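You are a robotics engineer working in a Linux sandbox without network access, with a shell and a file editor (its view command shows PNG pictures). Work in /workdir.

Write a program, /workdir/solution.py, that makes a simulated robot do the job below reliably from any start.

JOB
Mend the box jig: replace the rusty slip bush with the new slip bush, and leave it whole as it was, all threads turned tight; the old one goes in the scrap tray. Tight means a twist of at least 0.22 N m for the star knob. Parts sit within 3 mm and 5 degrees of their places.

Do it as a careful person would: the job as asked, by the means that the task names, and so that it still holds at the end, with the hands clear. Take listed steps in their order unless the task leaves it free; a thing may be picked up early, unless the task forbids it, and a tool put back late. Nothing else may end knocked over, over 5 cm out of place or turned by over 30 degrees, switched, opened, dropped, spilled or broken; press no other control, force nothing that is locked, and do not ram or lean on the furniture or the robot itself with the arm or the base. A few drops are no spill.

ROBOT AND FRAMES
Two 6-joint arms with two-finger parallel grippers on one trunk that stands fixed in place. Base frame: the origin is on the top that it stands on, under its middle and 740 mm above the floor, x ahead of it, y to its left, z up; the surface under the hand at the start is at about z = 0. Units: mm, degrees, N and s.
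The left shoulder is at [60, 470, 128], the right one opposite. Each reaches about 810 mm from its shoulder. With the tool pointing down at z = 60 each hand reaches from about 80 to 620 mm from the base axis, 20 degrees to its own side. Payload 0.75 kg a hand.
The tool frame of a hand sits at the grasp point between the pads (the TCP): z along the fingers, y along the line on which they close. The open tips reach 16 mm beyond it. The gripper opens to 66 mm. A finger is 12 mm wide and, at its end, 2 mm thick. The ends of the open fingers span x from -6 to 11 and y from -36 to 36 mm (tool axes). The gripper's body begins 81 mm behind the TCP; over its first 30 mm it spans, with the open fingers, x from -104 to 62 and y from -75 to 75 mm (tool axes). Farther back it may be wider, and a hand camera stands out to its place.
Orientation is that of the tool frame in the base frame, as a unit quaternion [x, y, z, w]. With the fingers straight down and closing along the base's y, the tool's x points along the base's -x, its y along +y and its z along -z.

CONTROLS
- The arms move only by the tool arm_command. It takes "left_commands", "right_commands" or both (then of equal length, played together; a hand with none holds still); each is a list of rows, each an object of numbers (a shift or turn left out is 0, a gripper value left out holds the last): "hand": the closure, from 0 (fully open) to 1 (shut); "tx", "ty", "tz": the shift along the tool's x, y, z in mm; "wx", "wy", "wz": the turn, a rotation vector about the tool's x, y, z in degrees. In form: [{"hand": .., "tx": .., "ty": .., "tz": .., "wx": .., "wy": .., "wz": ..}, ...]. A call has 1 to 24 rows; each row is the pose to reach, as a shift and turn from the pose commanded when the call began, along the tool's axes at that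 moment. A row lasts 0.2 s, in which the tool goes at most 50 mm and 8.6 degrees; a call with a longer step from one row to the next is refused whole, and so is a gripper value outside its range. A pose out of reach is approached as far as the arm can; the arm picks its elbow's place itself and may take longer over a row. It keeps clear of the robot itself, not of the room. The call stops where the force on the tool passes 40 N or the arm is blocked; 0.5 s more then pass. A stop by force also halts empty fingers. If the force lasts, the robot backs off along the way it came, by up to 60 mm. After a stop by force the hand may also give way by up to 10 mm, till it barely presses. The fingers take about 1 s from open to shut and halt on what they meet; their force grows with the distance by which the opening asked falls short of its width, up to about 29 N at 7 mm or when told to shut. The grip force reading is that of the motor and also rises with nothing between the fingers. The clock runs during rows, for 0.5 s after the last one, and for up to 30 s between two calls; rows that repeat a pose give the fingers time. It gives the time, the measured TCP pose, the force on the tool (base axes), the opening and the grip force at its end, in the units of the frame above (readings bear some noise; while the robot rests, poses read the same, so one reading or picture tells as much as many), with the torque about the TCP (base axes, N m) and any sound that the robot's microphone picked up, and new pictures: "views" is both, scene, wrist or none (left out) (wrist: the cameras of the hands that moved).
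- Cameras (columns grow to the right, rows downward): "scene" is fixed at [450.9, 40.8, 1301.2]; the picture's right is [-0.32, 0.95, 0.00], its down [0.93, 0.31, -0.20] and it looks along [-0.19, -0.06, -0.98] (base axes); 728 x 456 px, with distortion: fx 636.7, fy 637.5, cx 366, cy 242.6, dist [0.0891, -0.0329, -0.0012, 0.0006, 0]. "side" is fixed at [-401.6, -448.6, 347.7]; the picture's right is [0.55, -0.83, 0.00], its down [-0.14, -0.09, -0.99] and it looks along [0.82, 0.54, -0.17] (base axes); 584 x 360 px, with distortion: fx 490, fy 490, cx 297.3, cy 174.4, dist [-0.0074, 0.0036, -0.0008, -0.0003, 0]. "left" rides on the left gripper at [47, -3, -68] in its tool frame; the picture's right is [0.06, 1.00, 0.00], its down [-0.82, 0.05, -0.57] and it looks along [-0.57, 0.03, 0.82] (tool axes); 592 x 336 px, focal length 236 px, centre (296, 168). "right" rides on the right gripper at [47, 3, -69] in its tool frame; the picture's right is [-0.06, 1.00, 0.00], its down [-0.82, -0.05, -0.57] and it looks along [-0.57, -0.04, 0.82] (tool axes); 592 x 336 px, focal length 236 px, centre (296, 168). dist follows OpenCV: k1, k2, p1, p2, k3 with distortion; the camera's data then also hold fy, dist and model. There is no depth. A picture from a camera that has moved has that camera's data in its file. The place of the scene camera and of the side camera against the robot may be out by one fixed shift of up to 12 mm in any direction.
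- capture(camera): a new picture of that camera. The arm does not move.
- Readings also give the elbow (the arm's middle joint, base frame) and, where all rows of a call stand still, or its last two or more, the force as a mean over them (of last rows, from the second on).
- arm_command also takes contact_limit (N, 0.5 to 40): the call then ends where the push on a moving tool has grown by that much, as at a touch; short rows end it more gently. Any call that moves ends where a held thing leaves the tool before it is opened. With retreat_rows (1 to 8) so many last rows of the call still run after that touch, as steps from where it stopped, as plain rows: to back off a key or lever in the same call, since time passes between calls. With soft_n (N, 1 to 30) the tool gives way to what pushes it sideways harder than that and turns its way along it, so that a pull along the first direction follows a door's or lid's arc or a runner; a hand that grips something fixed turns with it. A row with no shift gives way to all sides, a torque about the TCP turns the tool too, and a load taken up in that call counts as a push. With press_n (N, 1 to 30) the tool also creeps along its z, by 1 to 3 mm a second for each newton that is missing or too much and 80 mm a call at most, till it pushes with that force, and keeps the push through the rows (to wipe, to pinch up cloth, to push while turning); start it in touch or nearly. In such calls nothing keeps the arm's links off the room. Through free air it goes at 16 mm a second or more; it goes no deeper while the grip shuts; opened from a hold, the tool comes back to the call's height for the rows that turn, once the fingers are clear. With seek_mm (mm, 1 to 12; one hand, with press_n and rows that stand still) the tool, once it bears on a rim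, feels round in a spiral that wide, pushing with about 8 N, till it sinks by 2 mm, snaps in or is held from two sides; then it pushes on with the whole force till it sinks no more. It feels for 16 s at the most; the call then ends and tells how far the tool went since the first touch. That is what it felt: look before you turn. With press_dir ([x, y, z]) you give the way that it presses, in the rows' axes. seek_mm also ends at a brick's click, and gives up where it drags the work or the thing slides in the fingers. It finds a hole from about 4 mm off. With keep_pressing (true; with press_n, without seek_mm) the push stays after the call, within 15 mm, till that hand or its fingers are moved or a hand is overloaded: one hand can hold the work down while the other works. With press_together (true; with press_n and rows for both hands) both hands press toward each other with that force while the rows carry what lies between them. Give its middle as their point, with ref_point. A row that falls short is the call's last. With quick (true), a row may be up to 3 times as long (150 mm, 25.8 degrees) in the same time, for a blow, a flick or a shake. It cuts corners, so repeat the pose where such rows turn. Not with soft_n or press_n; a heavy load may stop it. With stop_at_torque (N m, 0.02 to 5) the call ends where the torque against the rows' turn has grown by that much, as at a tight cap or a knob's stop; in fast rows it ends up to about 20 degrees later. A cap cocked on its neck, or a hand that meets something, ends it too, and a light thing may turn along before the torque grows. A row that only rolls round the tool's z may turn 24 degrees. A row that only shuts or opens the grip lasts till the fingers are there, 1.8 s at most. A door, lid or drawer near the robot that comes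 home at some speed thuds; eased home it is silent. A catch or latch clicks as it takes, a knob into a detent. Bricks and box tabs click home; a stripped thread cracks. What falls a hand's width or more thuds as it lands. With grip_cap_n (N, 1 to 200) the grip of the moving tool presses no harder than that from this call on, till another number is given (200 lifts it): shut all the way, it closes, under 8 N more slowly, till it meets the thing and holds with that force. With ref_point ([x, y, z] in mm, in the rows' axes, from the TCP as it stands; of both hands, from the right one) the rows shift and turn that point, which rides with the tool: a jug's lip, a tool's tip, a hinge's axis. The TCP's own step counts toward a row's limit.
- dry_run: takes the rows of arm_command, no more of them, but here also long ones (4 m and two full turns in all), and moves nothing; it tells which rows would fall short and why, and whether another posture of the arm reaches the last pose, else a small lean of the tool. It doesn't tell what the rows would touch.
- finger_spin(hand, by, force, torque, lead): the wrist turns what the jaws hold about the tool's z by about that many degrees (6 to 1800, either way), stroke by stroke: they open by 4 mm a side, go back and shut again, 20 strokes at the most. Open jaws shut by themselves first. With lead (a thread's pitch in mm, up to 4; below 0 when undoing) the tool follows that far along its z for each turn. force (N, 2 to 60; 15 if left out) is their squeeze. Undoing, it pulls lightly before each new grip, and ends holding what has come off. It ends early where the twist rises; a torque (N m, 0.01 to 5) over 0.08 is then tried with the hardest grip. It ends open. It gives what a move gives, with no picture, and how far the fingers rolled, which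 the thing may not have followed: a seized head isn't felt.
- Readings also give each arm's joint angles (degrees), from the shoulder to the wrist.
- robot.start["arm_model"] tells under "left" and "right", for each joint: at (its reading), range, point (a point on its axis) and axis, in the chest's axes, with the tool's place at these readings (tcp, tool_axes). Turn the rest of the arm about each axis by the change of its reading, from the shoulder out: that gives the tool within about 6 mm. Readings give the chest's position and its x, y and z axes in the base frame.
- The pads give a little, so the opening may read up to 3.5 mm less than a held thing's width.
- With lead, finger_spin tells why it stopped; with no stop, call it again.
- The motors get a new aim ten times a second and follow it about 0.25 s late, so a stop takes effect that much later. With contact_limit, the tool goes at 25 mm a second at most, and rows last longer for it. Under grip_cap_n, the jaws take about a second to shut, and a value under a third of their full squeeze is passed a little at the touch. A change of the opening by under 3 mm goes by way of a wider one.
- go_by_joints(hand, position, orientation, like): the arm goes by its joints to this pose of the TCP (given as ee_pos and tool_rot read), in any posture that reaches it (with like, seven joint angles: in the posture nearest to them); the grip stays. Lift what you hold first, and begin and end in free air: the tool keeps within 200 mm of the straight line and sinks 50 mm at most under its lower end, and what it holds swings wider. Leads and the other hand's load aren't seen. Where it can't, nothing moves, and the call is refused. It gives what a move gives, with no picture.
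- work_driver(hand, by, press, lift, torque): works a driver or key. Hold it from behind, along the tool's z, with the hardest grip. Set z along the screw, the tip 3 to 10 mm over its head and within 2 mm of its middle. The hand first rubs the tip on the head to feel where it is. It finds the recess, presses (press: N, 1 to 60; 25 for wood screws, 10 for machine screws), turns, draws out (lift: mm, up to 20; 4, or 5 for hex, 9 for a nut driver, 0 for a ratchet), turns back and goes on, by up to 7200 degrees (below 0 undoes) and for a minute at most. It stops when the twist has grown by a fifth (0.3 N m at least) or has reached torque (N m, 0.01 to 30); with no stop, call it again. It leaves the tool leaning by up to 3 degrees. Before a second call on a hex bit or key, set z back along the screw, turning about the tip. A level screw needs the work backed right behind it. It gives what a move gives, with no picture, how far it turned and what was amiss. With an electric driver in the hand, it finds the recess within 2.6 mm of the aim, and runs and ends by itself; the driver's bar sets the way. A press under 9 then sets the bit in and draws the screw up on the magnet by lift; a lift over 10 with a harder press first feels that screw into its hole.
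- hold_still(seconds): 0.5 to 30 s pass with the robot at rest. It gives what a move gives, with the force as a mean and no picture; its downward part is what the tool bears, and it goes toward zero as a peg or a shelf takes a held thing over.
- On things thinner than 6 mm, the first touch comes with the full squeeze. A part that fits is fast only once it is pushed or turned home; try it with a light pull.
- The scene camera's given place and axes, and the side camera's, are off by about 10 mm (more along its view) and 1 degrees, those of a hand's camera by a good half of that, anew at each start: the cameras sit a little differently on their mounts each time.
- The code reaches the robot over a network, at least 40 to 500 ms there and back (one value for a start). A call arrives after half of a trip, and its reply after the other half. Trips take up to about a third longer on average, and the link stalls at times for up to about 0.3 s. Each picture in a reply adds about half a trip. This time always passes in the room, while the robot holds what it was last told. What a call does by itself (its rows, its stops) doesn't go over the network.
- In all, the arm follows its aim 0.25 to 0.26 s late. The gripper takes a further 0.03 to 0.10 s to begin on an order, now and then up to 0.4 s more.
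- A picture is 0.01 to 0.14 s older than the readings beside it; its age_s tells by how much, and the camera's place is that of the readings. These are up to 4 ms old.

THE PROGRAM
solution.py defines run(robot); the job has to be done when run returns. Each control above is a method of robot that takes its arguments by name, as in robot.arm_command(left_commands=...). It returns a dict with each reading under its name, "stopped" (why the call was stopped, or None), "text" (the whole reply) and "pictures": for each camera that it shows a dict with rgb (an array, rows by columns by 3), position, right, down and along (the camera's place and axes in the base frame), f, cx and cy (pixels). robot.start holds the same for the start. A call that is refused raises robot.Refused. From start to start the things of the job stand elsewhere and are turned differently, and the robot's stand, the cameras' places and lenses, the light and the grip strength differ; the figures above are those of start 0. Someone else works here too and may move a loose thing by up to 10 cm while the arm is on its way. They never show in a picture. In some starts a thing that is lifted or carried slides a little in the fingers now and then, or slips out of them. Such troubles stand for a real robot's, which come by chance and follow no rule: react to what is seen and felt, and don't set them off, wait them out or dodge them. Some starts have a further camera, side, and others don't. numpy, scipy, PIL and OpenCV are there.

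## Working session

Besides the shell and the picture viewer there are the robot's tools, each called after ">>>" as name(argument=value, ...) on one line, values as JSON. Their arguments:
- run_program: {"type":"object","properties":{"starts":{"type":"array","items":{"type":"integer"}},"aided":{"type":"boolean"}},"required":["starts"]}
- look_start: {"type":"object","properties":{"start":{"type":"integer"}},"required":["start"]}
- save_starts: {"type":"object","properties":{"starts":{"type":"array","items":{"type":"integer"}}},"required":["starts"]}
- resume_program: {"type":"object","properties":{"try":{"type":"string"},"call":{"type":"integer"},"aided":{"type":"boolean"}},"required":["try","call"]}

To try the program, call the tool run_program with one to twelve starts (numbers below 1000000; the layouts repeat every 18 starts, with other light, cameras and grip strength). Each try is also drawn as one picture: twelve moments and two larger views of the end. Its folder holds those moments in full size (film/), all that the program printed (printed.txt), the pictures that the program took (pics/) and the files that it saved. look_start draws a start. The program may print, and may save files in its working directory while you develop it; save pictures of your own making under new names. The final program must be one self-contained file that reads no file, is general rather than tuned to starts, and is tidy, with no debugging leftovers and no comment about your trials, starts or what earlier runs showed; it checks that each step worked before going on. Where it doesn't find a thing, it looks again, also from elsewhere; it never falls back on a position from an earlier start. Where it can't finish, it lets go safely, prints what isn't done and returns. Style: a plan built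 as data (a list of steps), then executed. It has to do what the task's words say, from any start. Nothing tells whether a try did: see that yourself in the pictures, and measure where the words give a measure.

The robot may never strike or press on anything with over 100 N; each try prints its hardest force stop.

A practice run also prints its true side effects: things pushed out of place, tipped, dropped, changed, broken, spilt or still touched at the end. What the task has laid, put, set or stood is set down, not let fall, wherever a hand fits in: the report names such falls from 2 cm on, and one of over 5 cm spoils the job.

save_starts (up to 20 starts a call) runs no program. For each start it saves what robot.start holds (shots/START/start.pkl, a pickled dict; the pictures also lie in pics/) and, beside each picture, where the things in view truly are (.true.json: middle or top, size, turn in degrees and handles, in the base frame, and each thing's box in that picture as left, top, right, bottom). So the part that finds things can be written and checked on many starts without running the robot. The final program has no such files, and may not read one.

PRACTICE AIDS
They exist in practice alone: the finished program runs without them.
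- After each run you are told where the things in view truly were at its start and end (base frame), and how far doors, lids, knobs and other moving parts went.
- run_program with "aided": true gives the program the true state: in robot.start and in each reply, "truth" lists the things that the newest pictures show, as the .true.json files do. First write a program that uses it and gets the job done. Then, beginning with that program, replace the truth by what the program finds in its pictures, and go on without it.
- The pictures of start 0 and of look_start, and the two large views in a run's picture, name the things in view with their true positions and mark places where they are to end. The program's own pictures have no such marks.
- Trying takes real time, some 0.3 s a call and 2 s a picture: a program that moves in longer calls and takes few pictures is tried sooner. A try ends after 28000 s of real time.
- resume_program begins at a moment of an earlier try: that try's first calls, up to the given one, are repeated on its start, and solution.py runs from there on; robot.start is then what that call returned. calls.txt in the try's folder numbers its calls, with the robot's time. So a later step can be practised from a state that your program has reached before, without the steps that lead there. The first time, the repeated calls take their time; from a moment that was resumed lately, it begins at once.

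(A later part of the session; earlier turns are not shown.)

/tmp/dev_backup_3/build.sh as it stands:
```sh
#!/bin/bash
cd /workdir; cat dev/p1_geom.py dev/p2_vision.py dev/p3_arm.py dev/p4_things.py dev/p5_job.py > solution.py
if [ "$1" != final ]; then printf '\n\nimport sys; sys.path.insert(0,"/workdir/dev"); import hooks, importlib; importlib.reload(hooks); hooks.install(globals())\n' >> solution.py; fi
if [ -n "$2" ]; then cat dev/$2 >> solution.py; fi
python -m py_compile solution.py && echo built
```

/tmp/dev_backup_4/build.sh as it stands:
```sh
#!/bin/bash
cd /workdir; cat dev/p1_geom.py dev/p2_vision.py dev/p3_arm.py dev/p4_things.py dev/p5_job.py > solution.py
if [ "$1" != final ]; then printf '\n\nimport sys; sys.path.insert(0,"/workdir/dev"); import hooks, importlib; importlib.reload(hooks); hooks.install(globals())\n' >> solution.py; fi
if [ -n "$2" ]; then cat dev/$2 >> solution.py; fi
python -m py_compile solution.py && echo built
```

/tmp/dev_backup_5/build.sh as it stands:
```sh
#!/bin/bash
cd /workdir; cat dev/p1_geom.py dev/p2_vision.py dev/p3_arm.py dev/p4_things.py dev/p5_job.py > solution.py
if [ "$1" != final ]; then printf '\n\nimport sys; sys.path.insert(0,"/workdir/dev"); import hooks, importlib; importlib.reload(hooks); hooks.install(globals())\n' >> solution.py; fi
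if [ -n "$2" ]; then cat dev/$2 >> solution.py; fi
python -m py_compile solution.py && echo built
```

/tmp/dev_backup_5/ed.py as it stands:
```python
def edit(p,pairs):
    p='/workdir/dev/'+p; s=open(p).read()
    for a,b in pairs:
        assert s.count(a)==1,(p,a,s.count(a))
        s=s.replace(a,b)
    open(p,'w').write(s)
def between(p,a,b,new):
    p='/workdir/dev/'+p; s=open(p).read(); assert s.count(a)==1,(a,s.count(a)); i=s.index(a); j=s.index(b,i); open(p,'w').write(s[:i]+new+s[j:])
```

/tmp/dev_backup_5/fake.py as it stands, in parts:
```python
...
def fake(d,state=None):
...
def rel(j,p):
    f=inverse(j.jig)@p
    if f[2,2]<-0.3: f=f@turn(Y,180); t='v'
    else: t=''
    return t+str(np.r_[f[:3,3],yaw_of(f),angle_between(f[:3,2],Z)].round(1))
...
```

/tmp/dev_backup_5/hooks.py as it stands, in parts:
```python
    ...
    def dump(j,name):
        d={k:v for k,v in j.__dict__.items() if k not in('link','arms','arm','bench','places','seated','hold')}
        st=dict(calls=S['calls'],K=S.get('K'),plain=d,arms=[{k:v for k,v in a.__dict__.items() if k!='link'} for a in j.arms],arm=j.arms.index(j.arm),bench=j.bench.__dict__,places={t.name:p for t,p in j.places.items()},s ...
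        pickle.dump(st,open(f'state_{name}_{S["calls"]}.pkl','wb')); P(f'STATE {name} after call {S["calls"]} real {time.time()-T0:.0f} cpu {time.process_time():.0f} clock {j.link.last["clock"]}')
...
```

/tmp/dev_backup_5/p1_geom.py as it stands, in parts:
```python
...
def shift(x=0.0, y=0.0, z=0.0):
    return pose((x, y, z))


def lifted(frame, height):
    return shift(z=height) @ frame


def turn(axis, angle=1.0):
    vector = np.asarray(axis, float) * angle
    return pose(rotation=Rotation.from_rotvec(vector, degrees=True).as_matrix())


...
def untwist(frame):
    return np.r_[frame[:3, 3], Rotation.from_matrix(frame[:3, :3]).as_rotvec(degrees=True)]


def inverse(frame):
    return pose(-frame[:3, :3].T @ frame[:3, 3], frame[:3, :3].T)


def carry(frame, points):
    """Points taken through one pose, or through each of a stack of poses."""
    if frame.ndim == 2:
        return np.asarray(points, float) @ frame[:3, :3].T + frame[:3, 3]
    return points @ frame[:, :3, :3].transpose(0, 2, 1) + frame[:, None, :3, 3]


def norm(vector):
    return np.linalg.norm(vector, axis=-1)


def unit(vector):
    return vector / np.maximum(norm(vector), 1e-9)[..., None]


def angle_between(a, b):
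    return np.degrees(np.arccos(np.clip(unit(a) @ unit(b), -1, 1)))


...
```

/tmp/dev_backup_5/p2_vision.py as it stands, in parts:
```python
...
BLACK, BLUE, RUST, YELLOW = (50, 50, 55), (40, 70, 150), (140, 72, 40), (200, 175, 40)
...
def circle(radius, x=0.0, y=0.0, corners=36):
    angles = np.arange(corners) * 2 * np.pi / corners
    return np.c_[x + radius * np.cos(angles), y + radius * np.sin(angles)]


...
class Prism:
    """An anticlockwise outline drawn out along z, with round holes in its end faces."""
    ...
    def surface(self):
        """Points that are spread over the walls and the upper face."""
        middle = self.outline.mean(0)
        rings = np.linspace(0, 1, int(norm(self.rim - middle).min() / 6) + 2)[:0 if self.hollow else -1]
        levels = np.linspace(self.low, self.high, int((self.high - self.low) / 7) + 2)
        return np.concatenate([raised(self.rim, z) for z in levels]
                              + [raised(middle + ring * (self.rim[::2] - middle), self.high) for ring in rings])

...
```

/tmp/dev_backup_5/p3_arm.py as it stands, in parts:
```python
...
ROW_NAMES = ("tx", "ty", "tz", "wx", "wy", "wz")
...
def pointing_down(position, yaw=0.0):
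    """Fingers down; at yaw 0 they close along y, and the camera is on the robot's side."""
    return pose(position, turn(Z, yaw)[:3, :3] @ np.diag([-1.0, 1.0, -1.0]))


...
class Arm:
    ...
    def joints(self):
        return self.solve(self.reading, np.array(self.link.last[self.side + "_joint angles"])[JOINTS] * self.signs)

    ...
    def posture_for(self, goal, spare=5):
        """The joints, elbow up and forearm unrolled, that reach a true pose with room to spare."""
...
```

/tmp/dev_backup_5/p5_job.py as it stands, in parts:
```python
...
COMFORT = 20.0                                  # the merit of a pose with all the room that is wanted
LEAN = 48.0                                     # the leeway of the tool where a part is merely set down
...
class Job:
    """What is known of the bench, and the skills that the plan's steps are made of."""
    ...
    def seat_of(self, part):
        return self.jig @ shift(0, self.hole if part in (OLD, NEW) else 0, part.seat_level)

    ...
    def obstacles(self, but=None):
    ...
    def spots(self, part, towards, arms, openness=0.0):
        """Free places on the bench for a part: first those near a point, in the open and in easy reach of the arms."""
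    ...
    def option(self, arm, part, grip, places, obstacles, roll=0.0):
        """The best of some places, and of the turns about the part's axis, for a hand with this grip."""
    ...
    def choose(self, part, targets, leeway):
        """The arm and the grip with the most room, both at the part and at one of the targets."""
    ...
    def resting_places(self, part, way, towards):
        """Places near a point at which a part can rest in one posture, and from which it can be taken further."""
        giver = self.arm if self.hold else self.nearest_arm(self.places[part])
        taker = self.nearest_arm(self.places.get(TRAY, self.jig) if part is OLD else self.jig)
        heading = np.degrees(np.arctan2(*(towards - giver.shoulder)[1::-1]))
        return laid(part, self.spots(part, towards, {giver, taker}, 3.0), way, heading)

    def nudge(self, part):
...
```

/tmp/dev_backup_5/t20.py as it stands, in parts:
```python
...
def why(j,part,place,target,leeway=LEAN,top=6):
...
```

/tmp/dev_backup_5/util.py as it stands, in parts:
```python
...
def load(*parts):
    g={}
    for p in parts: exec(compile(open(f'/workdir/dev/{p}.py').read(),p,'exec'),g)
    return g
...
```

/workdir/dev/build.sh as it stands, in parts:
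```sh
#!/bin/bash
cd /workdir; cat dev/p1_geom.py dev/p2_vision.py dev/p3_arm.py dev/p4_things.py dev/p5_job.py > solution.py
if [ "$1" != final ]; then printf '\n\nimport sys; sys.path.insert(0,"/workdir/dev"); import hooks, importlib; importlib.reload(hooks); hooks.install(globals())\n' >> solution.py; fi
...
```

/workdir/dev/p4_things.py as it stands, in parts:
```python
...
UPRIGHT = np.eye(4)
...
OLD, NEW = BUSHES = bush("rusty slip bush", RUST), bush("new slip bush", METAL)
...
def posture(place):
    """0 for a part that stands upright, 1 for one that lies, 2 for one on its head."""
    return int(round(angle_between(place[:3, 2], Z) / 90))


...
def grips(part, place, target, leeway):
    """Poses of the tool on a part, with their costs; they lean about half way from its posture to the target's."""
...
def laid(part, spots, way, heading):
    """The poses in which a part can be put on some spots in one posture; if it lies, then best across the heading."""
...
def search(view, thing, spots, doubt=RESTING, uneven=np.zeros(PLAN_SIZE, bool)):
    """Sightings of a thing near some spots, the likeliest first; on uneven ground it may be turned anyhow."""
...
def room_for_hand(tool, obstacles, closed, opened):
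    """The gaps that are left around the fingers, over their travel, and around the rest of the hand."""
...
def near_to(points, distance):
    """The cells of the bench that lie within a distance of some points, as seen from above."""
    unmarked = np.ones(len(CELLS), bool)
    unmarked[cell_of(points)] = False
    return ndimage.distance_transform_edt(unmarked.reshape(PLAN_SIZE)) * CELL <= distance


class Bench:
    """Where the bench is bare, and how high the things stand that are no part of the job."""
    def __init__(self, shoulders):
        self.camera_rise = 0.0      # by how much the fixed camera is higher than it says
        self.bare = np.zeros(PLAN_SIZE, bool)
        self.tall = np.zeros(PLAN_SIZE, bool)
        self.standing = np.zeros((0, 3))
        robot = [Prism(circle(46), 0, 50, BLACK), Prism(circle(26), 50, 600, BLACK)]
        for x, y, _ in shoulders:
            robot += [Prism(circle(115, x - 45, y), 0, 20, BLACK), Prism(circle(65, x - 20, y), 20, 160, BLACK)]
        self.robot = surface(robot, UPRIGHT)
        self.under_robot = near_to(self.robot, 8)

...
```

```bash
cd /workdir/dev; cat > t24.py <<'E'
from t20 import *
j=fake('029_start232','7_334'); j.hold=None
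print(j.jig[:2,3], [a.error[6:] for a in j.arms])
p=j.jig@shift(-133.2,-87.1,12)@turn(Z,62.4)@turn(Y,90)
print(rel(j,p), j.places.get(NEW) is not None and rel(j,j.places[NEW]))
j.places[NEW]=p
st=j.resting_places(NEW,0,j.seat_of(NEW)[:3,3]); print([s[:2,3].round() for s in st])
ob=j.obstacles(but=NEW)
for arm in j.arms[:1]:
  for grip,cost in grips(NEW,p,st[0],48):
    h=j.option(arm,NEW,grip,[p],ob); t=j.option(arm,NEW,grip,st,ob)
    print(arm.side,untwist(grip).round(0),round(h.merit,1),round(t.merit,1))
why(j,NEW,p,st[0],top=10)
E
python t24.py
```

```text
[182.73   0.38] [array([ 6.62, 19.2 ,  1.41]), array([11.42, 24.1 ,  1.81])]
[-133.2  -87.1   12.    62.4   90. ] [-140.7  -58.3   12.   -43.5   90. ]
[array([ 66., -69.]), array([69., 93.]), array([ 51., 135.]), array([  42., -213.]), array([  60., -255.]), array([ 336., -243.]), array([258., 267.]), array([ 381., -252.]), array([ 351., -288.]), array([297., 297.]), array([ 396., -297.]), array([ 429., -264.]), array([345., 300.]), array([264., 330.]), array([ 195., -330.]), array([315., 339.])]
right [   8.    0.   31.   -0. -135.   -0.] -inf 15.2
right [ -4.   0.  35.   0. 135.   0.] -inf 19.2
right [   7.    0.   33.   -0. -147.   -0.] -inf 18.9
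right [ -2.   0.  36.   0. 147.   0.] -inf 18.6
right [   8.    0.   29.   -0. -123.   -0.] -inf -inf
right [ -5.   0.  34.   0. 123.   0.] -inf 11.1
right [   6.    0.   34.   -0. -159.   -0.] -inf 19.0
right [ -0.   0.  36.   0. 159.   0.] -inf 18.5
right [   9.    0.   28.   -0. -111.   -0.] -inf -inf
right [ -6.   0.  33.   0. 111.   0.] -inf -inf
right [   4.    0.   35.   -0. -171.   -0.] -inf 18.6
right [  2.   0.  36.   0. 171.   0.] -inf 19.1
right [  8.   0.  26.  -0. -99.  -0.] -inf -inf
right [-7.  0. 32.  0. 99.  0.] 0.7 -inf
right [  3.   0.  36.   0. 177.   0.] -inf 19.1
right [   3.    0.   35.   -0. -177.   -0.] -inf 19.1
right [  8.   0.  24.   0. -87.   0.] 3.4 -inf
right [-8.  0. 30.  0. 87.  0.] 6.7 -inf
    0.9 right v[-120.2  -66.7   19.6 -118.4   15.3] tip -1.1 reach 371 play 16 f 15.8 b 9.0 ik True
    0.8 right v[-117.4  -61.4   19.9   61.6   15.3] tip -1.2 reach 376 play 16 f 12.4 b 5.5 ik True
    0.6 right v[-116.8  -59.9   19.2   64.7   17.4] tip -1.4 reach 415 play 16 f 4.0 b 1.4 ik True
    0.6 left v[-116.8  -59.9   19.2   64.7   17.4] tip -1.4 reach 563 play 16 f 4.0 b 1.4 ik True
    0.3 left v[-119.3  -65.2   20.1 -115.3   17.4] tip -1.7 reach 568 play 16 f 9.2 b 1.4 ik True
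    -0.4 left v[-118.5  -63.7   20.3 -111.9   25.6] tip -2.4 reach 530 play 12 f 2.5 b 0.7 ik True
    -3.2 right v[-122.   -65.8   19.8 -117.6    3. ] tip 3.7 reach 395 play 16 f 6.0 b -3.2 ik True
    -4.7 right v[-119.3  -65.2   20.1 -115.3   17.4] tip -1.7 reach 410 play 16 f 9.2 b 1.4 ik False
    -5.4 right v[-118.5  -63.7   20.3 -111.9   25.6] tip -2.4 reach 447 play 12 f 2.5 b 0.7 ik False
    -6.8 right v[-119.3  -60.4   20.1   62.4    3. ] tip 3.6 reach 400 play 16 f 2.1 b -6.8 ik True
```

```bash
cd /workdir; grep -n -E "DROP|LANDED|Trying|Not done|Error" runs/029_start224/dbg.txt | cut -c1-170 | head -40
```

```text
170:PRINT Trying to set the keeper bar aside: the keeper bar has slipped out of the fingers.
227:PRINT Trying to set the keeper bar aside: the keeper bar has slipped out of the fingers.
311:        DROP (4, 'keeper bar') at [-113.3  -82.2   50.     7.4    1.7]
313:        LANDED ([-112.0, -82.0, 5.0], -82.0, 0) opening 0.0
319:PRINT Trying to set the keeper bar aside: the keeper bar has slipped out of the fingers.
432:      DROP (6, 'rusty slip bush') at [-82.   43.8  77.8 -70.1   0.4]
434:      LANDED ([-82.0, 44.0, 18.0], -78.0, 0) opening 0.0
439:PRINT Trying to put the rusty bush in the scrap tray: the rusty slip bush has slipped out of the fingers.
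584:        DROP (7, 'new slip bush') at [-76.9 -52.7  83.2  58.8   0.1]
588:        LANDED ([-124.0, -103.0, 12.0], -146.0, 90) opening 0.0
594:PRINT Trying to fit the new bush: the new slip bush has slipped out of the fingers.
976:PRINT Trying to fit the new bush: the new slip bush could not be taken up.
1370:PRINT Trying to fit the new bush: the new slip bush sits too badly in the hand to be placed.
1472:PRINT Trying to fit the new bush: the new slip bush sits too badly in the hand to be placed.
1648:        DROP (8, 'keeper bar') at [-99.  -34.6  99.5   4.    0.5]
1651:        LANDED ([-98.0, -34.0, 5.0], -86.0, 0) opening 0.0
1657:PRINT Trying to put the keeper bar back: the keeper bar has slipped out of the fingers.
1719:PRINT Trying to put the keeper bar back: the keeper bar has slipped out of the fingers.
1860:      !! set_fingers RuntimeError('too many calls')
1861:    !! pick RuntimeError('too many calls')
1862:  !! fetch RuntimeError('too many calls')
1863:!! start_knob RuntimeError('too many calls')
1909:    if S['calls']-S.get('base',0)>S.get('limit',700): raise RuntimeError('too many calls')
1911:RuntimeError: too many calls
```

```bash
cd /workdir; sed -n 594,1560p runs/029_start224/dbg.txt | grep -E "choose|=> held|=> (True|False) |PRINT|!! |lower|SLIDE" | cut -c1-230 | sed 's/(\[.*\.\.)/(..)/' | head -130
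```

```text
PRINT Trying to fit the new bush: the new slip bush has slipped out of the fingers.
    => True [-131.9  -89.    11.1  -59.6   90. ] TRUE ([-124.0, -103.0, 12.0], -146.0, 90)
    choose new slip bush (..) 48.00  => None
    choose new slip bush (..) 48.00  => None
      => True [-133.6  -85.9   12.   -57.5   90. ] TRUE ([-125.0, -100.0, 12.0], -146.0, 90)
    choose new slip bush (..) 48.00  => None
    choose new slip bush (..) 48.00  => None
      => True [-136.   -83.9   12.   -60.    90. ] TRUE ([-128.0, -98.0, 12.0], -146.0, 90)
    choose new slip bush (..) 48.00  => None
    choose new slip bush (..) 48.00  => 17.1 right tool v[-130.   -90.    20.2  -56.9   19.1]
      => True [-139.4  -81.8   12.8  -52.7   89.8] TRUE ([-128.0, -98.0, 12.0], -146.0, 90)
      => True [-138.9  -82.2   12.7  -49.1   89.8] TRUE ([-128.0, -98.0, 12.0], -146.0, 90)
        => held [ 7.41 -0.11  8.98  0.15 99.82  0.01] at [-136.5  -84.1   39.5 -137.3   87.7] TRUE ([-126.0, -98.0, 41.0], -147.0, 89)
        => held [ 7.82 -0.02  8.9   0.22 97.68 -0.08] at [-130.9  -72.9   46.3   41.2   87.9] TRUE ([-117.0, -63.0, 46.0], -49.0, 92)
      lower [-129.6  -72.6   12.    38.8   90. ] 
      => True [-122.1  -71.4   12.    38.8   90. ] TRUE ([-113.0, -65.0, 12.0], -52.0, 90)
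    choose new slip bush (..) 48.00  => None
    choose new slip bush (..) 48.00  => 36.7 right tool v[-99.7 -53.3  20.4  38.8  12. ]
      => True [-123.8  -72.9   12.    41.3   90. ] TRUE ([-113.0, -65.0, 12.0], -52.0, 90)
      => True [-122.3  -71.6   12.    41.3   90. ] TRUE ([-113.0, -65.0, 12.0], -52.0, 90)
        => held [ 29.89   0.88   1.77   0.18 101.99  -0.05] at [-121.7  -71.8   43.  -112.2   90.3] TRUE ([-112.0, -65.0, 43.0], -51.0, 90)
        => held [ 29.89   0.88   1.77   0.18 101.99  -0.05] at [-130.2  -73.3   45.4 -136.8   90.4] TRUE ([-120.0, -67.0, 45.0], -55.0, 90)
      lower [-130.1  -72.1   12.    37.    90. ] 
      => True [-126.9  -76.7   12.    37.    90. ] TRUE ([-115.0, -69.0, 12.0], -55.0, 90)
    choose new slip bush (..) 48.00  => None
    choose new slip bush (..) 48.00  => 37.2 right tool v[-103.9  -59.4   20.4   37.    12. ]
      => True [-126.9  -76.7   12.    37.    90. ] TRUE ([-115.0, -69.0, 12.0], -55.0, 90)
      => True [-125.8  -74.7   12.    34.5   90. ] TRUE ([-115.0, -69.0, 12.0], -55.0, 90)
        => held [ 37.36  -0.5   -0.21   0.31 101.68  -0.72] at [-132.1  -79.5   44.4    0.5   89.7] TRUE ([-116.0, -69.0, 44.0], -54.0, 90)
        => held [ 37.38  -0.51  -0.28   0.52 101.86  -0.92] at [-130.7  -73.6   47.2 -144.1   90.4] TRUE ([-115.0, -63.0, 46.0], -52.0, 91)
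      lower [-129.9  -72.2   12.    37.6   90. ] 
      => True [-125.7  -68.8   12.    40.1   90. ] TRUE ([-114.0, -60.0, 12.0], -52.0, 90)
    choose new slip bush (..) 48.00  => None
    choose new slip bush (..) 48.00  => 37.2 right tool v[-103.7  -50.3   20.4   40.1   12. ]
      => True [-125.7  -68.8   12.    40.1   90. ] TRUE ([-114.0, -60.0, 12.0], -52.0, 90)
      => True [-124.2  -67.1   12.    40.1   90. ] TRUE ([-114.0, -60.0, 12.0], -52.0, 90)
        => held [ 30.01   0.27   1.66   0.44 102.16  -0.36] at [-123.4  -66.8   43.1 -107.8   90.2] TRUE ([-114.0, -60.0, 43.0], -51.0, 90)
        => held [ 36.93   0.33   0.01  -0.13 101.72   0.32] at [-136.4  -76.6   46.4   47.6   89.6] TRUE ([-121.0, -66.0, 46.0], -53.0, 90)
      lower [-129.9  -72.2   12.    37.5   90. ] 
      => True [-124.1  -66.5   12.    42.5   90. ] TRUE ([-114.0, -59.0, 12.0], -52.0, 90)
    choose new slip bush (..) 48.00  => None
    choose new slip bush (..) 48.00  => 37.2 right tool v[-102.9  -47.    20.4   42.5   12. ]
      => True [-126.2  -67.1   12.    40.    90. ] TRUE ([-114.0, -59.0, 12.0], -52.0, 90)
      => True [-123.9  -65.2   12.    37.5   90. ] TRUE ([-114.0, -59.0, 12.0], -52.0, 90)
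        => held [ 30.13   1.16   1.    -0.08 102.06  -0.1 ] at [-123.4  -65.5   43.8 -104.6   90.3] TRUE ([-113.0, -60.0, 43.0], -53.0, 90)
        => held [ 30.13   1.16   1.    -0.08 102.06  -0.1 ] at [-130.5  -71.2   46.5 -114.8   90.1] TRUE ([-120.0, -66.0, 46.0], -53.0, 90)
      lower [-130.   -72.2   12.    37.4   90. ] 
      => True [-130.   -71.1   12.    37.4   90. ] TRUE ([-119.0, -64.0, 12.0], -53.0, 90)
    choose new slip bush (..) 48.00  => None
    choose new slip bush (..) 48.00  => 37.2 right tool v[-107.1  -53.7   20.4   37.4   12. ]
      => True [-130.2  -72.5   12.    39.9   90. ] TRUE ([-119.0, -64.0, 12.0], -53.0, 90)
      => True [-129.3  -70.    12.    37.4   90. ] TRUE ([-119.0, -64.0, 12.0], -53.0, 90)
        => held [ 31.     0.81   1.07   0.34 102.17  -0.59] at [-128.5  -68.6   43.7 -101.3   90.3] TRUE ([-118.0, -63.0, 43.0], -52.0, 90)
        => held [ 12.69   0.63  -6.96   0.09 129.21  -0.5 ] at v[-116.8  -62.9   56.9   38.    62.8] TRUE ([-120.0, -67.0, 44.0], -52.0, 90)
      lower [-129.8  -72.4   12.    38.1   90. ] 
        SLIDE? new slip bush [20.64 -0.63  4.81] -> [17.32 -1.25  4.71] tilt 90 -> 66
        SLIDE? new slip bush [17.32 -1.25  4.71] -> [13.57 -0.63 -1.4 ] tilt 66 -> 90
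      => True [-131.2  -69.3   12.    35.6   90. ] TRUE ([-125.0, -68.0, 12.0], -52.0, 90)
  !! fetch Trouble('the new slip bush could not be taken up')
!! fit Trouble('the new slip bush could not be taken up')
PRINT Trying to fit the new bush: the new slip bush could not be taken up.
    choose new slip bush (..) 48.00  => None
    choose new slip bush (..) 48.00  => 37.2 right tool v[-107.8  -52.5   20.4   35.6   12. ]
      => True [-136.   -76.8   12.    40.6   90. ] TRUE ([-125.0, -68.0, 12.0], -52.0, 90)
      => True [-135.1  -74.3   12.    40.6   90. ] TRUE ([-125.0, -68.0, 12.0], -52.0, 90)
        => held [ 36.1    0.13   0.23  -0.25 101.43   0.22] at [-140.7  -78.7   44.2   22.5   89.6] TRUE ([-126.0, -67.0, 44.0], -49.0, 90)
        => held [ 36.11   0.17   0.18  -0.22 101.44   0.21] at [-129.6  -72.7   45.2  -48.    90. ] TRUE ([-115.0, -62.0, 45.0], -51.0, 91)
      lower [-129.7  -72.5   12.    38.3   90. ] 
      => True [-123.9  -67.8   12.    40.8   90. ] TRUE ([-113.0, -61.0, 12.0], -52.0, 90)
    choose new slip bush (..) 48.00  => None
    choose new slip bush (..) 48.00  => 37.2 right tool v[-102.1  -49.    20.4   40.8   12. ]
      => True [-125.4  -69.1   12.    40.8   90. ] TRUE ([-113.0, -61.0, 12.0], -52.0, 90)
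      => True [-123.1  -66.8   12.    38.3   90. ] TRUE ([-113.0, -61.0, 12.0], -52.0, 90)
        => held [ 29.69  -0.05   0.83   0.15 102.    -0.36] at [-124.1  -66.7   43.6 -153.6   90.4] TRUE ([-115.0, -61.0, 43.0], -51.0, 90)
        => held [ 37.17  -0.29  -0.74   0.26 101.59  -0.49] at [-136.   -78.3   45.5  -52.4   90. ] TRUE ([-121.0, -68.0, 45.0], -52.0, 90)
      lower [-130.   -72.2   12.    37.3   90. ] 
      => True [-124.8  -68.7   12.    39.8   90. ] TRUE ([-114.0, -61.0, 12.0], -53.0, 90)
    choose new slip bush (..) 48.00  => None
    choose new slip bush (..) 48.00  => 37.2 right tool v[-102.7  -50.3   20.4   39.8   12. ]
      => True [-125.6  -69.3   12.    39.8   90. ] TRUE ([-114.0, -61.0, 12.0], -53.0, 90)
      => True [-123.3  -67.    12.    39.8   90. ] TRUE ([-114.0, -61.0, 12.0], -53.0, 90)
        => held [ 38.13   1.31   0.12  -1.24 101.48   1.3 ] at [-128.6  -71.8   43.5   20.9   89.6] TRUE ([-114.0, -61.0, 43.0], -52.0, 90)
        => held [ 38.16   1.35   0.02  -1.53 101.68   1.64] at [-130.3  -72.6   46.3 -121.1   90.3] TRUE ([-115.0, -62.0, 46.0], -54.0, 91)
      lower [-130.   -72.2   12.    37.4   90. ] 
      => True [-125.8  -67.7   12.    39.9   90. ] TRUE ([-114.0, -60.0, 12.0], -53.0, 90)
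    choose new slip bush (..) 48.00  => None
    choose new slip bush (..) 48.00  => 37.2 right tool v[-103.7  -49.3   20.4   39.9   12. ]
      => True [-125.8  -67.7   12.    39.9   90. ] TRUE ([-114.0, -60.0, 12.0], -53.0, 90)
      => True [-123.4  -65.8   12.    37.4   90. ] TRUE ([-114.0, -60.0, 12.0], -53.0, 90)
        => held [ 29.47   0.29   0.91  -0.09 102.13   0.23] at [-123.1  -65.7   43.8  167.2   90.1] TRUE ([-113.0, -59.0, 43.0], -53.0, 90)
        => held [ 29.47   0.29   0.91  -0.09 102.13   0.23] at [-129.   -72.3   46.6 -133.9   90.1] TRUE ([-119.0, -66.0, 46.0], -52.0, 90)
      lower [-129.9  -72.2   12.    37.6   90. ] 
      => True [-130.1  -72.6   12.    40.1   90. ] TRUE ([-120.0, -65.0, 12.0], -52.0, 90)
    choose new slip bush (..) 48.00  => None
    choose new slip bush (..) 48.00  => 37.2 right tool v[-108.1  -54.    20.4   40.1   12. ]
      => True [-132.3  -73.1   12.    40.1   90. ] TRUE ([-120.0, -65.0, 12.0], -52.0, 90)
      => True [-129.8  -70.9   12.    37.6   90. ] TRUE ([-120.0, -65.0, 12.0], -52.0, 90)
        => held [ 36.94  -0.16   0.72   0.16 101.71  -0.09] at [-135.3  -74.9   43.8   30.3   89.9] TRUE ([-120.0, -64.0, 43.0], -52.0, 90)
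        => held [ 36.95  -0.18   0.68   0.27 101.77  -0.21] at [-130.   -72.7   45.9 -126.4   90.3] TRUE ([-115.0, -62.0, 45.0], -51.0, 90)
      lower [-129.8  -72.4   12.    38.1   90. ] 
      => True [-126.4  -68.6   12.    40.6   90. ] TRUE ([-115.0, -60.0, 12.0], -51.0, 90)
    choose new slip bush (..) 48.00  => None
    choose new slip bush (..) 48.00  => 37.2 right tool v[-104.5  -49.8   20.4   40.6   12. ]
      => True [-126.4  -68.6   12.    40.6   90. ] TRUE ([-115.0, -60.0, 12.0], -51.0, 90)
      => True [-124.9  -66.9   12.    40.6   90. ] TRUE ([-115.0, -60.0, 12.0], -51.0, 90)
        => held [ 29.73   0.45   1.22  -0.03 102.07   0.02] at [-123.8  -67.1   44.1 -145.9   90.2] TRUE ([-114.0, -60.0, 43.0], -51.0, 90)
        => held [ 29.73   0.45   1.22  -0.03 102.07   0.02] at [-130.2  -73.2   46.8 -111.1   90.3] TRUE ([-120.0, -67.0, 46.0], -53.0, 90)
      lower [-129.9  -72.3   12.    37.6   90. ] 
      => True [-131.7  -73.8   12.    40.1   90. ] TRUE ([-120.0, -65.0, 12.0], -53.0, 90)
    choose new slip bush (..) 48.00  => None
    choose new slip bush (..) 48.00  => 37.2 right tool v[-109.7  -55.3   20.4   40.1   12. ]
      => True [-132.3  -73.1   12.    37.6   90. ] TRUE ([-120.0, -65.0, 12.0], -53.0, 90)
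      => True [-129.3  -72.    12.    40.1   90. ] TRUE ([-120.0, -65.0, 12.0], -53.0, 90)
        => held [ 30.06   0.37   1.51  -0.19 101.95   0.04] at [-128.6  -71.2   43.5  102.6   89.9] TRUE ([-120.0, -65.0, 43.0], -51.0, 90)
        => held [ 30.06   0.37   1.51  -0.19 101.95   0.04] at [-128.7  -72.    48.3   15.7   89.8] TRUE ([-119.0, -66.0, 48.0], -53.0, 90)
      lower [-129.7  -72.5   12.    38.3   90. ] 
      => True [-131.3  -72.6   12.    38.3   90. ] TRUE ([-120.0, -66.0, 12.0], -53.0, 90)
    choose new slip bush (..) 48.00  => None
    choose new slip bush (..) 48.00  => 37.2 right tool v[-108.8  -54.8   20.4   38.3   12. ]
      => True [-131.5  -74.    12.    40.8   90. ] TRUE ([-120.0, -66.0, 12.0], -53.0, 90)
      => True [-130.6  -72.    12.    38.3   90. ] TRUE ([-120.0, -66.0, 12.0], -53.0, 90)
        => held [33.45  0.48  2.48 -0.02 78.15 -0.08] at [-132.5  -74.8   42.    38.2   66.3] TRUE ([-120.0, -67.0, 43.0], -52.0, 90)
      !! carry_over Trouble('the new slip bush sits too badly in the hand to be placed')
    !! set_down Trouble('the new slip bush sits too badly in the hand to be placed')
  !! fetch Trouble('the new slip bush sits too badly in the hand to be placed')
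!! fit Trouble('the new slip bush sits too badly in the hand to be placed')
PRINT Trying to fit the new bush: the new slip bush sits too badly in the hand to be placed.
      => held [33.45  0.48  2.48 -0.02 78.15 -0.08] at [  84.2 -267.6   42.5   37.4   66.1] TRUE ([94.0, -257.0, 44.0], -53.0, 90)
    lower [  82.5 -268.8    7.3   38.    66.4] 
    => True [  84.1 -267.    16.1   38.5   90. ] TRUE ([95.0, -256.0, 12.0], -52.0, 90)
```

```bash
cd /workdir/dev; grep -l dry_run *.py; cat x1.py | head -60; grep -rh "would meet" ../runs/*/dbg.txt | sed 's/.*(row [0-9]*: //; s/;.*//' | sort | uniq -c
```

```text
e4.py
x2.py
def experiment(robot):
    job=restore(robot,'/workdir/runs/010_start10/state_6.pkl'); part=NEW
    job.fetch(part, lambda: [job.seat_of(part)])
    arm=job.arm
    seat=job.carry_over([job.seat_of(part)], part.entry+20)
    for dx,dy,f in [(0.7,0,7),(0,1,7),(-1.2,0,7),(0,-1.6,7),(2,0,7),(-1.5,1.5,7),(0,3,7),(-3,0,7),(1.5,-1.5,4),(2,2,12)]:
        DBG('==== offset',dx,dy,f)
        s=shift(dx,dy)@seat
        arm.move(lifted(s@job.hold.grip, part.entry+12),pace=8)
        job.feel_grip()
        arm.move(lifted(s@job.hold.grip, part.entry+4),pace=3)
        arm.move(lifted(s@job.hold.grip, part.entry-4),pace=1.5,free=False)
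        DBG('height',job.height_over(seat),S['truth'][part.name])
        if job.height_over(seat)>part.entry-2:
            arm.seek(f)
            DBG('height after seek',job.height_over(seat),S['truth'][part.name],job.link.last['clock'])
        job.go(lifted(arm.tool, part.entry + 16 - job.height_over(seat)), pace=4, free=False)
     26 the arm would meet the robot's body
```

```bash
cd /workdir/dev; cat x2.py; cat > x3.py <<'E'


def experiment(robot):
    import pickle, re
    job=Job(robot); arm=job.arms[0]; rng=np.random.default_rng(0); out=[]
    base=arm.reading
    n=0
    while n<260:
        az=rng.uniform(-170,30); z=rng.choice([18,25,60,110]); lean=rng.choice([0,0,15,30,45,55]); 
        R=(turn(Z,rng.uniform(0,360))@turn(Y,lean)@pointing_down((0,0,0),rng.choice([0,180]))) if lean else pointing_down((0,0,0),rng.uniform(0,360))
        d=np.array([np.cos(np.radians(az)),np.sin(np.radians(az)),0])
        tools=[shift(*(r*d+z*Z))@R for r in np.arange(200,40,-8)]
        ok=[arm.posture_for(t,1) is not None for t in tools]
        if not ok[0] or sum(ok)<10: continue
        tools=tools[:ok.index(False) if False in ok else None]
        j=arm.posture_for(tools[0],1)
        if abs(j[5]-arm.joints[5])>150: continue
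        via=lifted(tools[0],100)
        rows=[dict(zip(ROW_NAMES,untwist(inverse(base)@t).tolist())) for t in [via]+tools]
        try: r=robot.dry_run(right_commands=rows)
        except robot.Refused as e: print('refused',e); n+=1; continue
        out.append((tools,r['text'])); n+=1
        if n<6: print(r['text'])
    pickle.dump(out,open('probe.pkl','wb'))
E
./build.sh dev x3.py
```

```text
def experiment(robot):
    import pickle
    job = Job(robot); arm = job.arms[0]; S['limit'] = 9999; rng = np.random.default_rng(0); out = []
    start = arm.reading
    while len(out) < 900:
        a, r, z = rng.uniform(-40, 130), rng.uniform(110, 290), rng.choice([20, 20, 35, 60, 100])
        p = np.r_[arm.shoulder[:2] + r * np.array([np.cos(np.radians(a)), np.sin(np.radians(a))]), z]
        if len(out) % 5 == 0:
            p = np.r_[rng.uniform(-70, 170), rng.uniform(-190, 120), z]
        tool = pointing_down(p, rng.uniform(-180, 180)) @ turn(Y, rng.choice([0, 0, 0, 24, -24, 45, -45, 57, -57]))
        j = arm.posture_for(tool, spare=1)
        room = room_for_hand(tool, job.bench.robot, 0, 40)
        if j is None or min(room) < 0:
            continue
        mid = arm.posture_for(lifted(tool, 150), spare=1)
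        if mid is None:
            continue
        path = [arm.forward(arm.joints + s * (mid - arm.joints))[0] for s in (0.33, 0.66, 1)] + [tool]
        rows = [dict(zip(ROW_NAMES, untwist(inverse(start) @ q).tolist())) for q in path]
        try:
            text = robot.dry_run(right_commands=rows)['text']
        except robot.Refused as e:
            text = 'REFUSED ' + str(e)
        out.append((tool, j, room, text))
    pickle.dump(out, open('dry.pkl', 'wb'))
built
```

>>> run_program(starts=[0])

```text
start 0: the program ran to its end; ended at 71 s after 260 calls; force stops 0; side effects: none; picture: runs/030_start0/film.png
truly, at the start (base frame, mm): slip bush middle [322.0, -48.0, 62.0], turned -90.0 degrees; slip bush middle [322.0, -88.0, 62.0], turned -90.0 degrees; new slip bush middle [251.0, -80.0, 18.0], turned -9.0 degrees; slip bush middle [322.0, -192.0, 62.0], turned -90.0 degrees; keeper bar middle [322.0, -120.0, 85.0], turned -90.0 degrees; star knob middle [322.0, -120.0, 102.0], turned -90.0 degrees; rusty slip bush middle [322.0, -152.0, 62.0], turned -90.0 degrees; scrap tray top [292.0, 150.0, 4.0], turned -90.0 degrees; leaflet middle [515.0, -175.0, 133.0], turned -104.0 degrees; scrap tray middle [292.0, 150.0, 18.0], turned -90.0 degrees
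truly, at the end (base frame, mm): slip bush middle [322.0, -48.0, 62.0], turned -90.0 degrees; slip bush middle [322.0, -88.0, 62.0], turned -90.0 degrees; new slip bush middle [251.0, -80.0, 18.0], turned -9.0 degrees; slip bush middle [322.0, -192.0, 62.0], turned -90.0 degrees; keeper bar middle [322.0, -120.0, 85.0], turned -90.0 degrees; star knob middle [322.0, -120.0, 102.0], turned -90.0 degrees; rusty slip bush middle [322.0, -152.0, 62.0], turned -90.0 degrees; scrap tray top [292.0, 150.0, 4.0], turned -90.0 degrees; leaflet middle [515.0, -175.0, 133.0], turned -104.0 degrees; scrap tray middle [292.0, 150.0, 18.0], turned -90.0 degrees
right hand would fall short: row 17, 18, 19, 20 (row 17: the arm would meet the robot's body; short by 3.0 mm and 0.0 degrees; no clear posture reaches the last pose from here)
right hand would fall short: row 19, 20 (row 19: the arm would meet the robot's body; short by 7.0 mm and 0.0 degrees; no clear posture reaches the last pose from here)
right hand would fall short: row 15, 16, 17, 18, 19, 20 (row 15: the arm would meet the robot's body; short by 6.0 mm and 0.0 degrees; no clear posture reaches the last pose from here; it does with the tool turned by [27.0, -14.0, 0.0] degrees about the base axes)
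right hand would fall short: row 12, 13, 14, 15, 16, 17, 18, 19, 20 (row 12: the arm would meet the robot's body; short by 4.0 mm and 0.0 degrees; no clear posture reaches the last pose from here; it does with the tool turned by [-2.0, 30.0, 0.0] degrees about the base axes)
right hand would fall short: row 13, 14, 15, 16, 17, 18, 19, 20, 21 (row 13: the arm would meet the robot's body; short by 8.0 mm and 0.0 degrees; no clear posture reaches the last pose from here)
```

```bash
cd /workdir/dev; ls ../runs/030_start0; cat > t25.py <<'E'
from fake import *
import re
out=pickle.load(open('/workdir/runs/030_start0/probe.pkl','rb'))
B=[];other=0
for tools,text in out:
    m=re.search(r"\(row (\d+): ([^;]*); short by ([\d.]+)",text)
    if not m: B.append((tools[-1],None)); continue
    k=int(m.group(1))-2
    if 'body' not in m.group(2) or k<1: other+=1; continue
    d=unit(tools[0][:3,3]-tools[1][:3,3])
    B.append((shift(*d*min(float(m.group(3)),8))@tools[k],True))
print(len(B),other,sum(b is not None for _,b in B))
T=np.array([t for t,b in B if b]); F=np.array([t for t,b in B if not b])
pickle.dump((T,F),open('/tmp/bound.pkl','wb'))
j=fake('029_start232','7_334')
rooms=np.array([room_for_hand(t,j.bench.robot,0,40) for t in T])
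print('room at boundary (fingers, body) pct',np.percentile(rooms.min(1),[0,10,50,90,100]))
for t,r in list(zip(T,rooms))[:40]:
    post=inverse(t)@np.r_[0,0,0,1]; 
    print(t[:3,3].round(0),'r',round(norm(t[:2,3])),'lean',round(angle_between(t[:3,2],-Z)),r.round(0),[round(norm(carry(t,(0,0,-b))[:2])) for b in (0,60,120,200)])
E
python t25.py
```

```text
calls.txt
dbg.txt
film
film.png
log.pkl
pics
printed.txt
probe.pkl
solution.py
193 67 170
room at boundary (fingers, body) pct [-35.97 -25.32  -3.47   8.74  43.95]
[ 61. -56.  60.] r 83 lean 0 [ -3. -15.] [83, 83, 83, 83]
[70. -8. 60.] r 71 lean 0 [ -1. -11.] [71, 71, 71, 71]
[ 48. -90. 110.] r 102 lean 0 [16. -1.] [102, 102, 102, 102]
[ 94. -81.  18.] r 124 lean 0 [44. -6.] [124, 124, 124, 124]
[105.  59.  60.] r 120 lean 45 [ -2. -30.] [120, 90, 74, 86]
[130. -62.  18.] r 144 lean 55 [ -1. -10.] [144, 113, 98, 113]
[-21. -94.  25.] r 96 lean 45 [17.  9.] [96, 121, 154, 204]
[   2. -136.   18.] r 136 lean 55 [  6. -21.] [136, 118, 119, 148]
[ 105. -102.   18.] r 147 lean 45 [ 12. -36.] [147, 109, 76, 57]
[64.  3. 18.] r 64 lean 55 [ -1. -21.] [64, 112, 160, 226]
[94. 43. 18.] r 103 lean 15 [10.  0.] [103, 105, 108, 117]
[ 22. -77.  25.] r 80 lean 0 [17. -8.] [80, 80, 80, 80]
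[ -21. -106.   18.] r 108 lean 15 [15.  5.] [108, 109, 113, 121]
[-47. -88.  60.] r 100 lean 0 [ 6. -5.] [100, 100, 100, 100]
[-59. -85.  18.] r 103 lean 0 [6. 6.] [103, 103, 103, 103]
[ 61. -97.  25.] r 115 lean 0 [29. -6.] [115, 115, 115, 115]
[ 41. -69.  25.] r 80 lean 0 [17. -8.] [80, 80, 80, 80]
[-75. -61.  60.] r 96 lean 45 [ 3. -7.] [96, 92, 106, 144]
[-34. -70.  60.] r 78 lean 55 [ 8. 21.] [78, 103, 142, 201]
[89. 35. 60.] r 96 lean 30 [  0. -14.] [96, 89, 92, 109]
[64. 32. 18.] r 72 lean 0 [  2. -11.] [72, 72, 72, 72]
[116. -32.  60.] r 120 lean 45 [  1. -14.] [120, 97, 89, 108]
[-52. -60.  60.] r 80 lean 30 [23.  2.] [80, 110, 139, 179]
[-105.  -55.   60.] r 118 lean 0 [19. 10.] [118, 118, 118, 118]
[70. 16. 25.] r 72 lean 0 [  7. -15.] [72, 72, 72, 72]
[-62. -28.  18.] r 68 lean 55 [ 4. -3.] [68, 115, 163, 228]
[-80. -74.  25.] r 109 lean 0 [12.  1.] [109, 109, 109, 109]
[-57. -67.  18.] r 88 lean 45 [14. 11.] [88, 118, 154, 206]
[ 75. -13.  60.] r 76 lean 15 [3. 1.] [76, 85, 96, 113]
[112.  -6.  18.] r 112 lean 15 [ 6. -6.] [112, 105, 100, 97]
[ 78. -19. 110.] r 80 lean 0 [ 12. -32.] [80, 80, 80, 80]
[-64. -92. 110.] r 112 lean 15 [17.  9.] [112, 114, 119, 128]
[ 53. -99.  60.] r 112 lean 0 [27. -5.] [112, 112, 112, 112]
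[ 74. -42.  18.] r 85 lean 0 [14. -3.] [85, 85, 85, 85]
[94. 44. 25.] r 104 lean 15 [ 6. -8.] [104, 99, 96, 96]
[97. 22. 18.] r 99 lean 15 [11.  7.] [99, 107, 117, 132]
[-153.  -84.  110.] r 174 lean 0 [82. 44.] [174, 174, 174, 174]
[ 25. -92.  25.] r 95 lean 0 [2. 2.] [95, 95, 95, 95]
[ 48. -64.  25.] r 80 lean 55 [  7. -14.] [80, 125, 173, 237]
[-12. -91.  60.] r 92 lean 0 [  1. -13.] [92, 92, 92, 92]
```

```bash
cd /workdir/dev; cat > t26.py <<'E'
from fake import *
T,F=pickle.load(open('/tmp/bound.pkl','rb'))
for fr,fh,pr in [(46,50,26),(52,50,32),(54,50,34),(56,50,36),(52,70,36),(56,70,30),(56,30,36),(50,50,38),(60,50,38)]:
    ob=surface([Prism(circle(fr),0,fh,BLACK),Prism(circle(pr),fh,600,BLACK)],UPRIGHT)
    r=np.array([min(room_for_hand(t,ob,23,39)) for t in T if t[0,3]>-70])
    print(fr,fh,pr,'unsafe',(r>0.5).mean().round(2),np.percentile(r,[10,50,75,90,95,98]).round(0))
E
python t26.py; grep -n "CELL =\|CELL,\|PLAN_SIZE =" p2_vision.py | head -3; grep -n "def surface" -A14 p2_vision.py
```

```text
46 50 26 unsafe 0.33 [-26.  -5.   3.   8.  10.  15.]
52 50 32 unsafe 0.18 [-31.  -9.  -2.   3.   9.  10.]
54 50 34 unsafe 0.14 [-32. -11.  -3.   2.   8.   9.]
56 50 36 unsafe 0.11 [-31. -13.  -4.   1.   7.   8.]
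52 70 36 unsafe 0.12 [-31. -13.  -4.   2.   7.   9.]
56 70 30 unsafe 0.14 [-29.  -9.  -4.   2.   5.   7.]
56 30 36 unsafe 0.14 [-31. -13.  -4.   2.   8.  11.]
50 50 38 unsafe 0.13 [-31. -14.  -5.   2.   7.  10.]
60 50 38 unsafe 0.08 [-31. -14.  -6.   0.   4.   5.]
11:CELL = 3.0              # the bench is mapped in square cells
13:PLAN_SIZE = tuple(len(np.unique(axis)) for axis in CELLS.T)
77:    def surface(self):
78-        """Points that are spread over the walls and the upper face."""
79-        middle = self.outline.mean(0)
80-        rings = np.linspace(0, 1, int(norm(self.rim - middle).min() / 6) + 2)[:0 if self.hollow else -1]
81-        levels = np.linspace(self.low, self.high, int((self.high - self.low) / 7) + 2)
82-        return np.concatenate([raised(self.rim, z) for z in levels]
83-                              + [raised(middle + ring * (self.rim[::2] - middle), self.high) for ring in rings])
84-
85-    def paint(self, canvas, view, frame, value):
86-        ends = [view.project(carry(frame, raised(self.outline, z))) for z in (self.low, self.high)]
87-        if not np.isfinite(ends).all():
88-            return
89-        low, high = np.round(np.clip(ends, -9000, 9000) * 8).astype(np.int32)
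90-        sides = np.stack([low, np.roll(low, -1, 0), np.roll(high, -1, 0), high], 1)
91-        for polygon in (low, high, *sides):
```

```bash
cd /workdir/dev; python - <<'E'
from ed import *
edit('p4_things.py',[("""        robot = [Prism(circle(46), 0, 50, BLACK), Prism(circle(26), 50, 600, BLACK)]
""","""        robot = [Prism(circle(54), 0, 60, BLACK), Prism(circle(34), 60, 600, BLACK)]    # with the arms' own margin
"""),("near_to(self.robot, 8)","near_to(self.robot, 5)")])
edit('p5_job.py',[("""        return laid(part, self.spots(part, towards, {giver, taker}, 3.0), way, heading)
""","""        places = laid(part, self.spots(part, towards, {giver, taker}, 3.0), way, heading)
        obstacles, onward = self.obstacles(but=part), laid(part, [UPRIGHT], max(way - 1, 0), 0)[0]
        return [place for place in places
                if any(self.option(taker, part, grip, [place], obstacles).merit > COMFORT / 2
                       for grip, _ in grips(part, place, onward, 0))] or places
""")])
E
cat > t24.py <<'E'
from t20 import *
import time
for d,s,p in (('029_start232','7_334',(-133.2,-87.1,62.4)),('029_start224',None,(-130,-72,38))):
    j=fake(d,s); j.hold=None
    fresh=Bench([a.shoulder for a in j.arms]); j.bench.robot=fresh.robot
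    p=j.jig@shift(p[0],p[1],12)@turn(Z,p[2])@turn(Y,90); j.places[NEW]=p; j.seated.discard(NEW)
    for it in range(3):
        place=j.places[NEW]; way=posture(place)
        for nw in dict.fromkeys((max(way-1,0),way)):
            t=time.time(); st=j.resting_places(NEW,nw,place[:3,3]); t1=time.time()-t
            c=j.choose(NEW,st,LEAN); print(d,way,nw,len(st),round(t1,1),round(time.time()-t,1),c and (c.merit,c.arm.side))
            if c: break
        if not c: break
        o=j.option(c.arm,NEW,c.grip,st,j.obstacles(but=NEW)); j.places[NEW]=o.place; print('  ->',rel(j,o.place))
        if nw==0: break
E
python t24.py
```

```text
029_start232 1 0 7 0.6 1.0 None
029_start232 1 1 2 0.6 2.0 (np.float64(17.256903329164516), 'right')
  -> [-95.   86.2  12.  136.8  90. ]
029_start232 1 0 16 1.3 3.4 (np.float64(25.781486437707052), 'left')
  -> [-126.1  134.3    0.   150.2    0. ]
029_start224 1 0 16 1.4 1.7 None
029_start224 1 1 7 0.7 0.8 (np.float64(36.139222976833565), 'right')
  -> [-132.6 -232.5   12.   173.1   90. ]
029_start224 1 0 16 1.5 3.4 (np.float64(28.059602130331786), 'right')
  -> [-115.5 -202.8    0.    -0.     0. ]
```

```bash
cd /workdir; dev/build.sh dev xdrop.py
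```

```text
built
```

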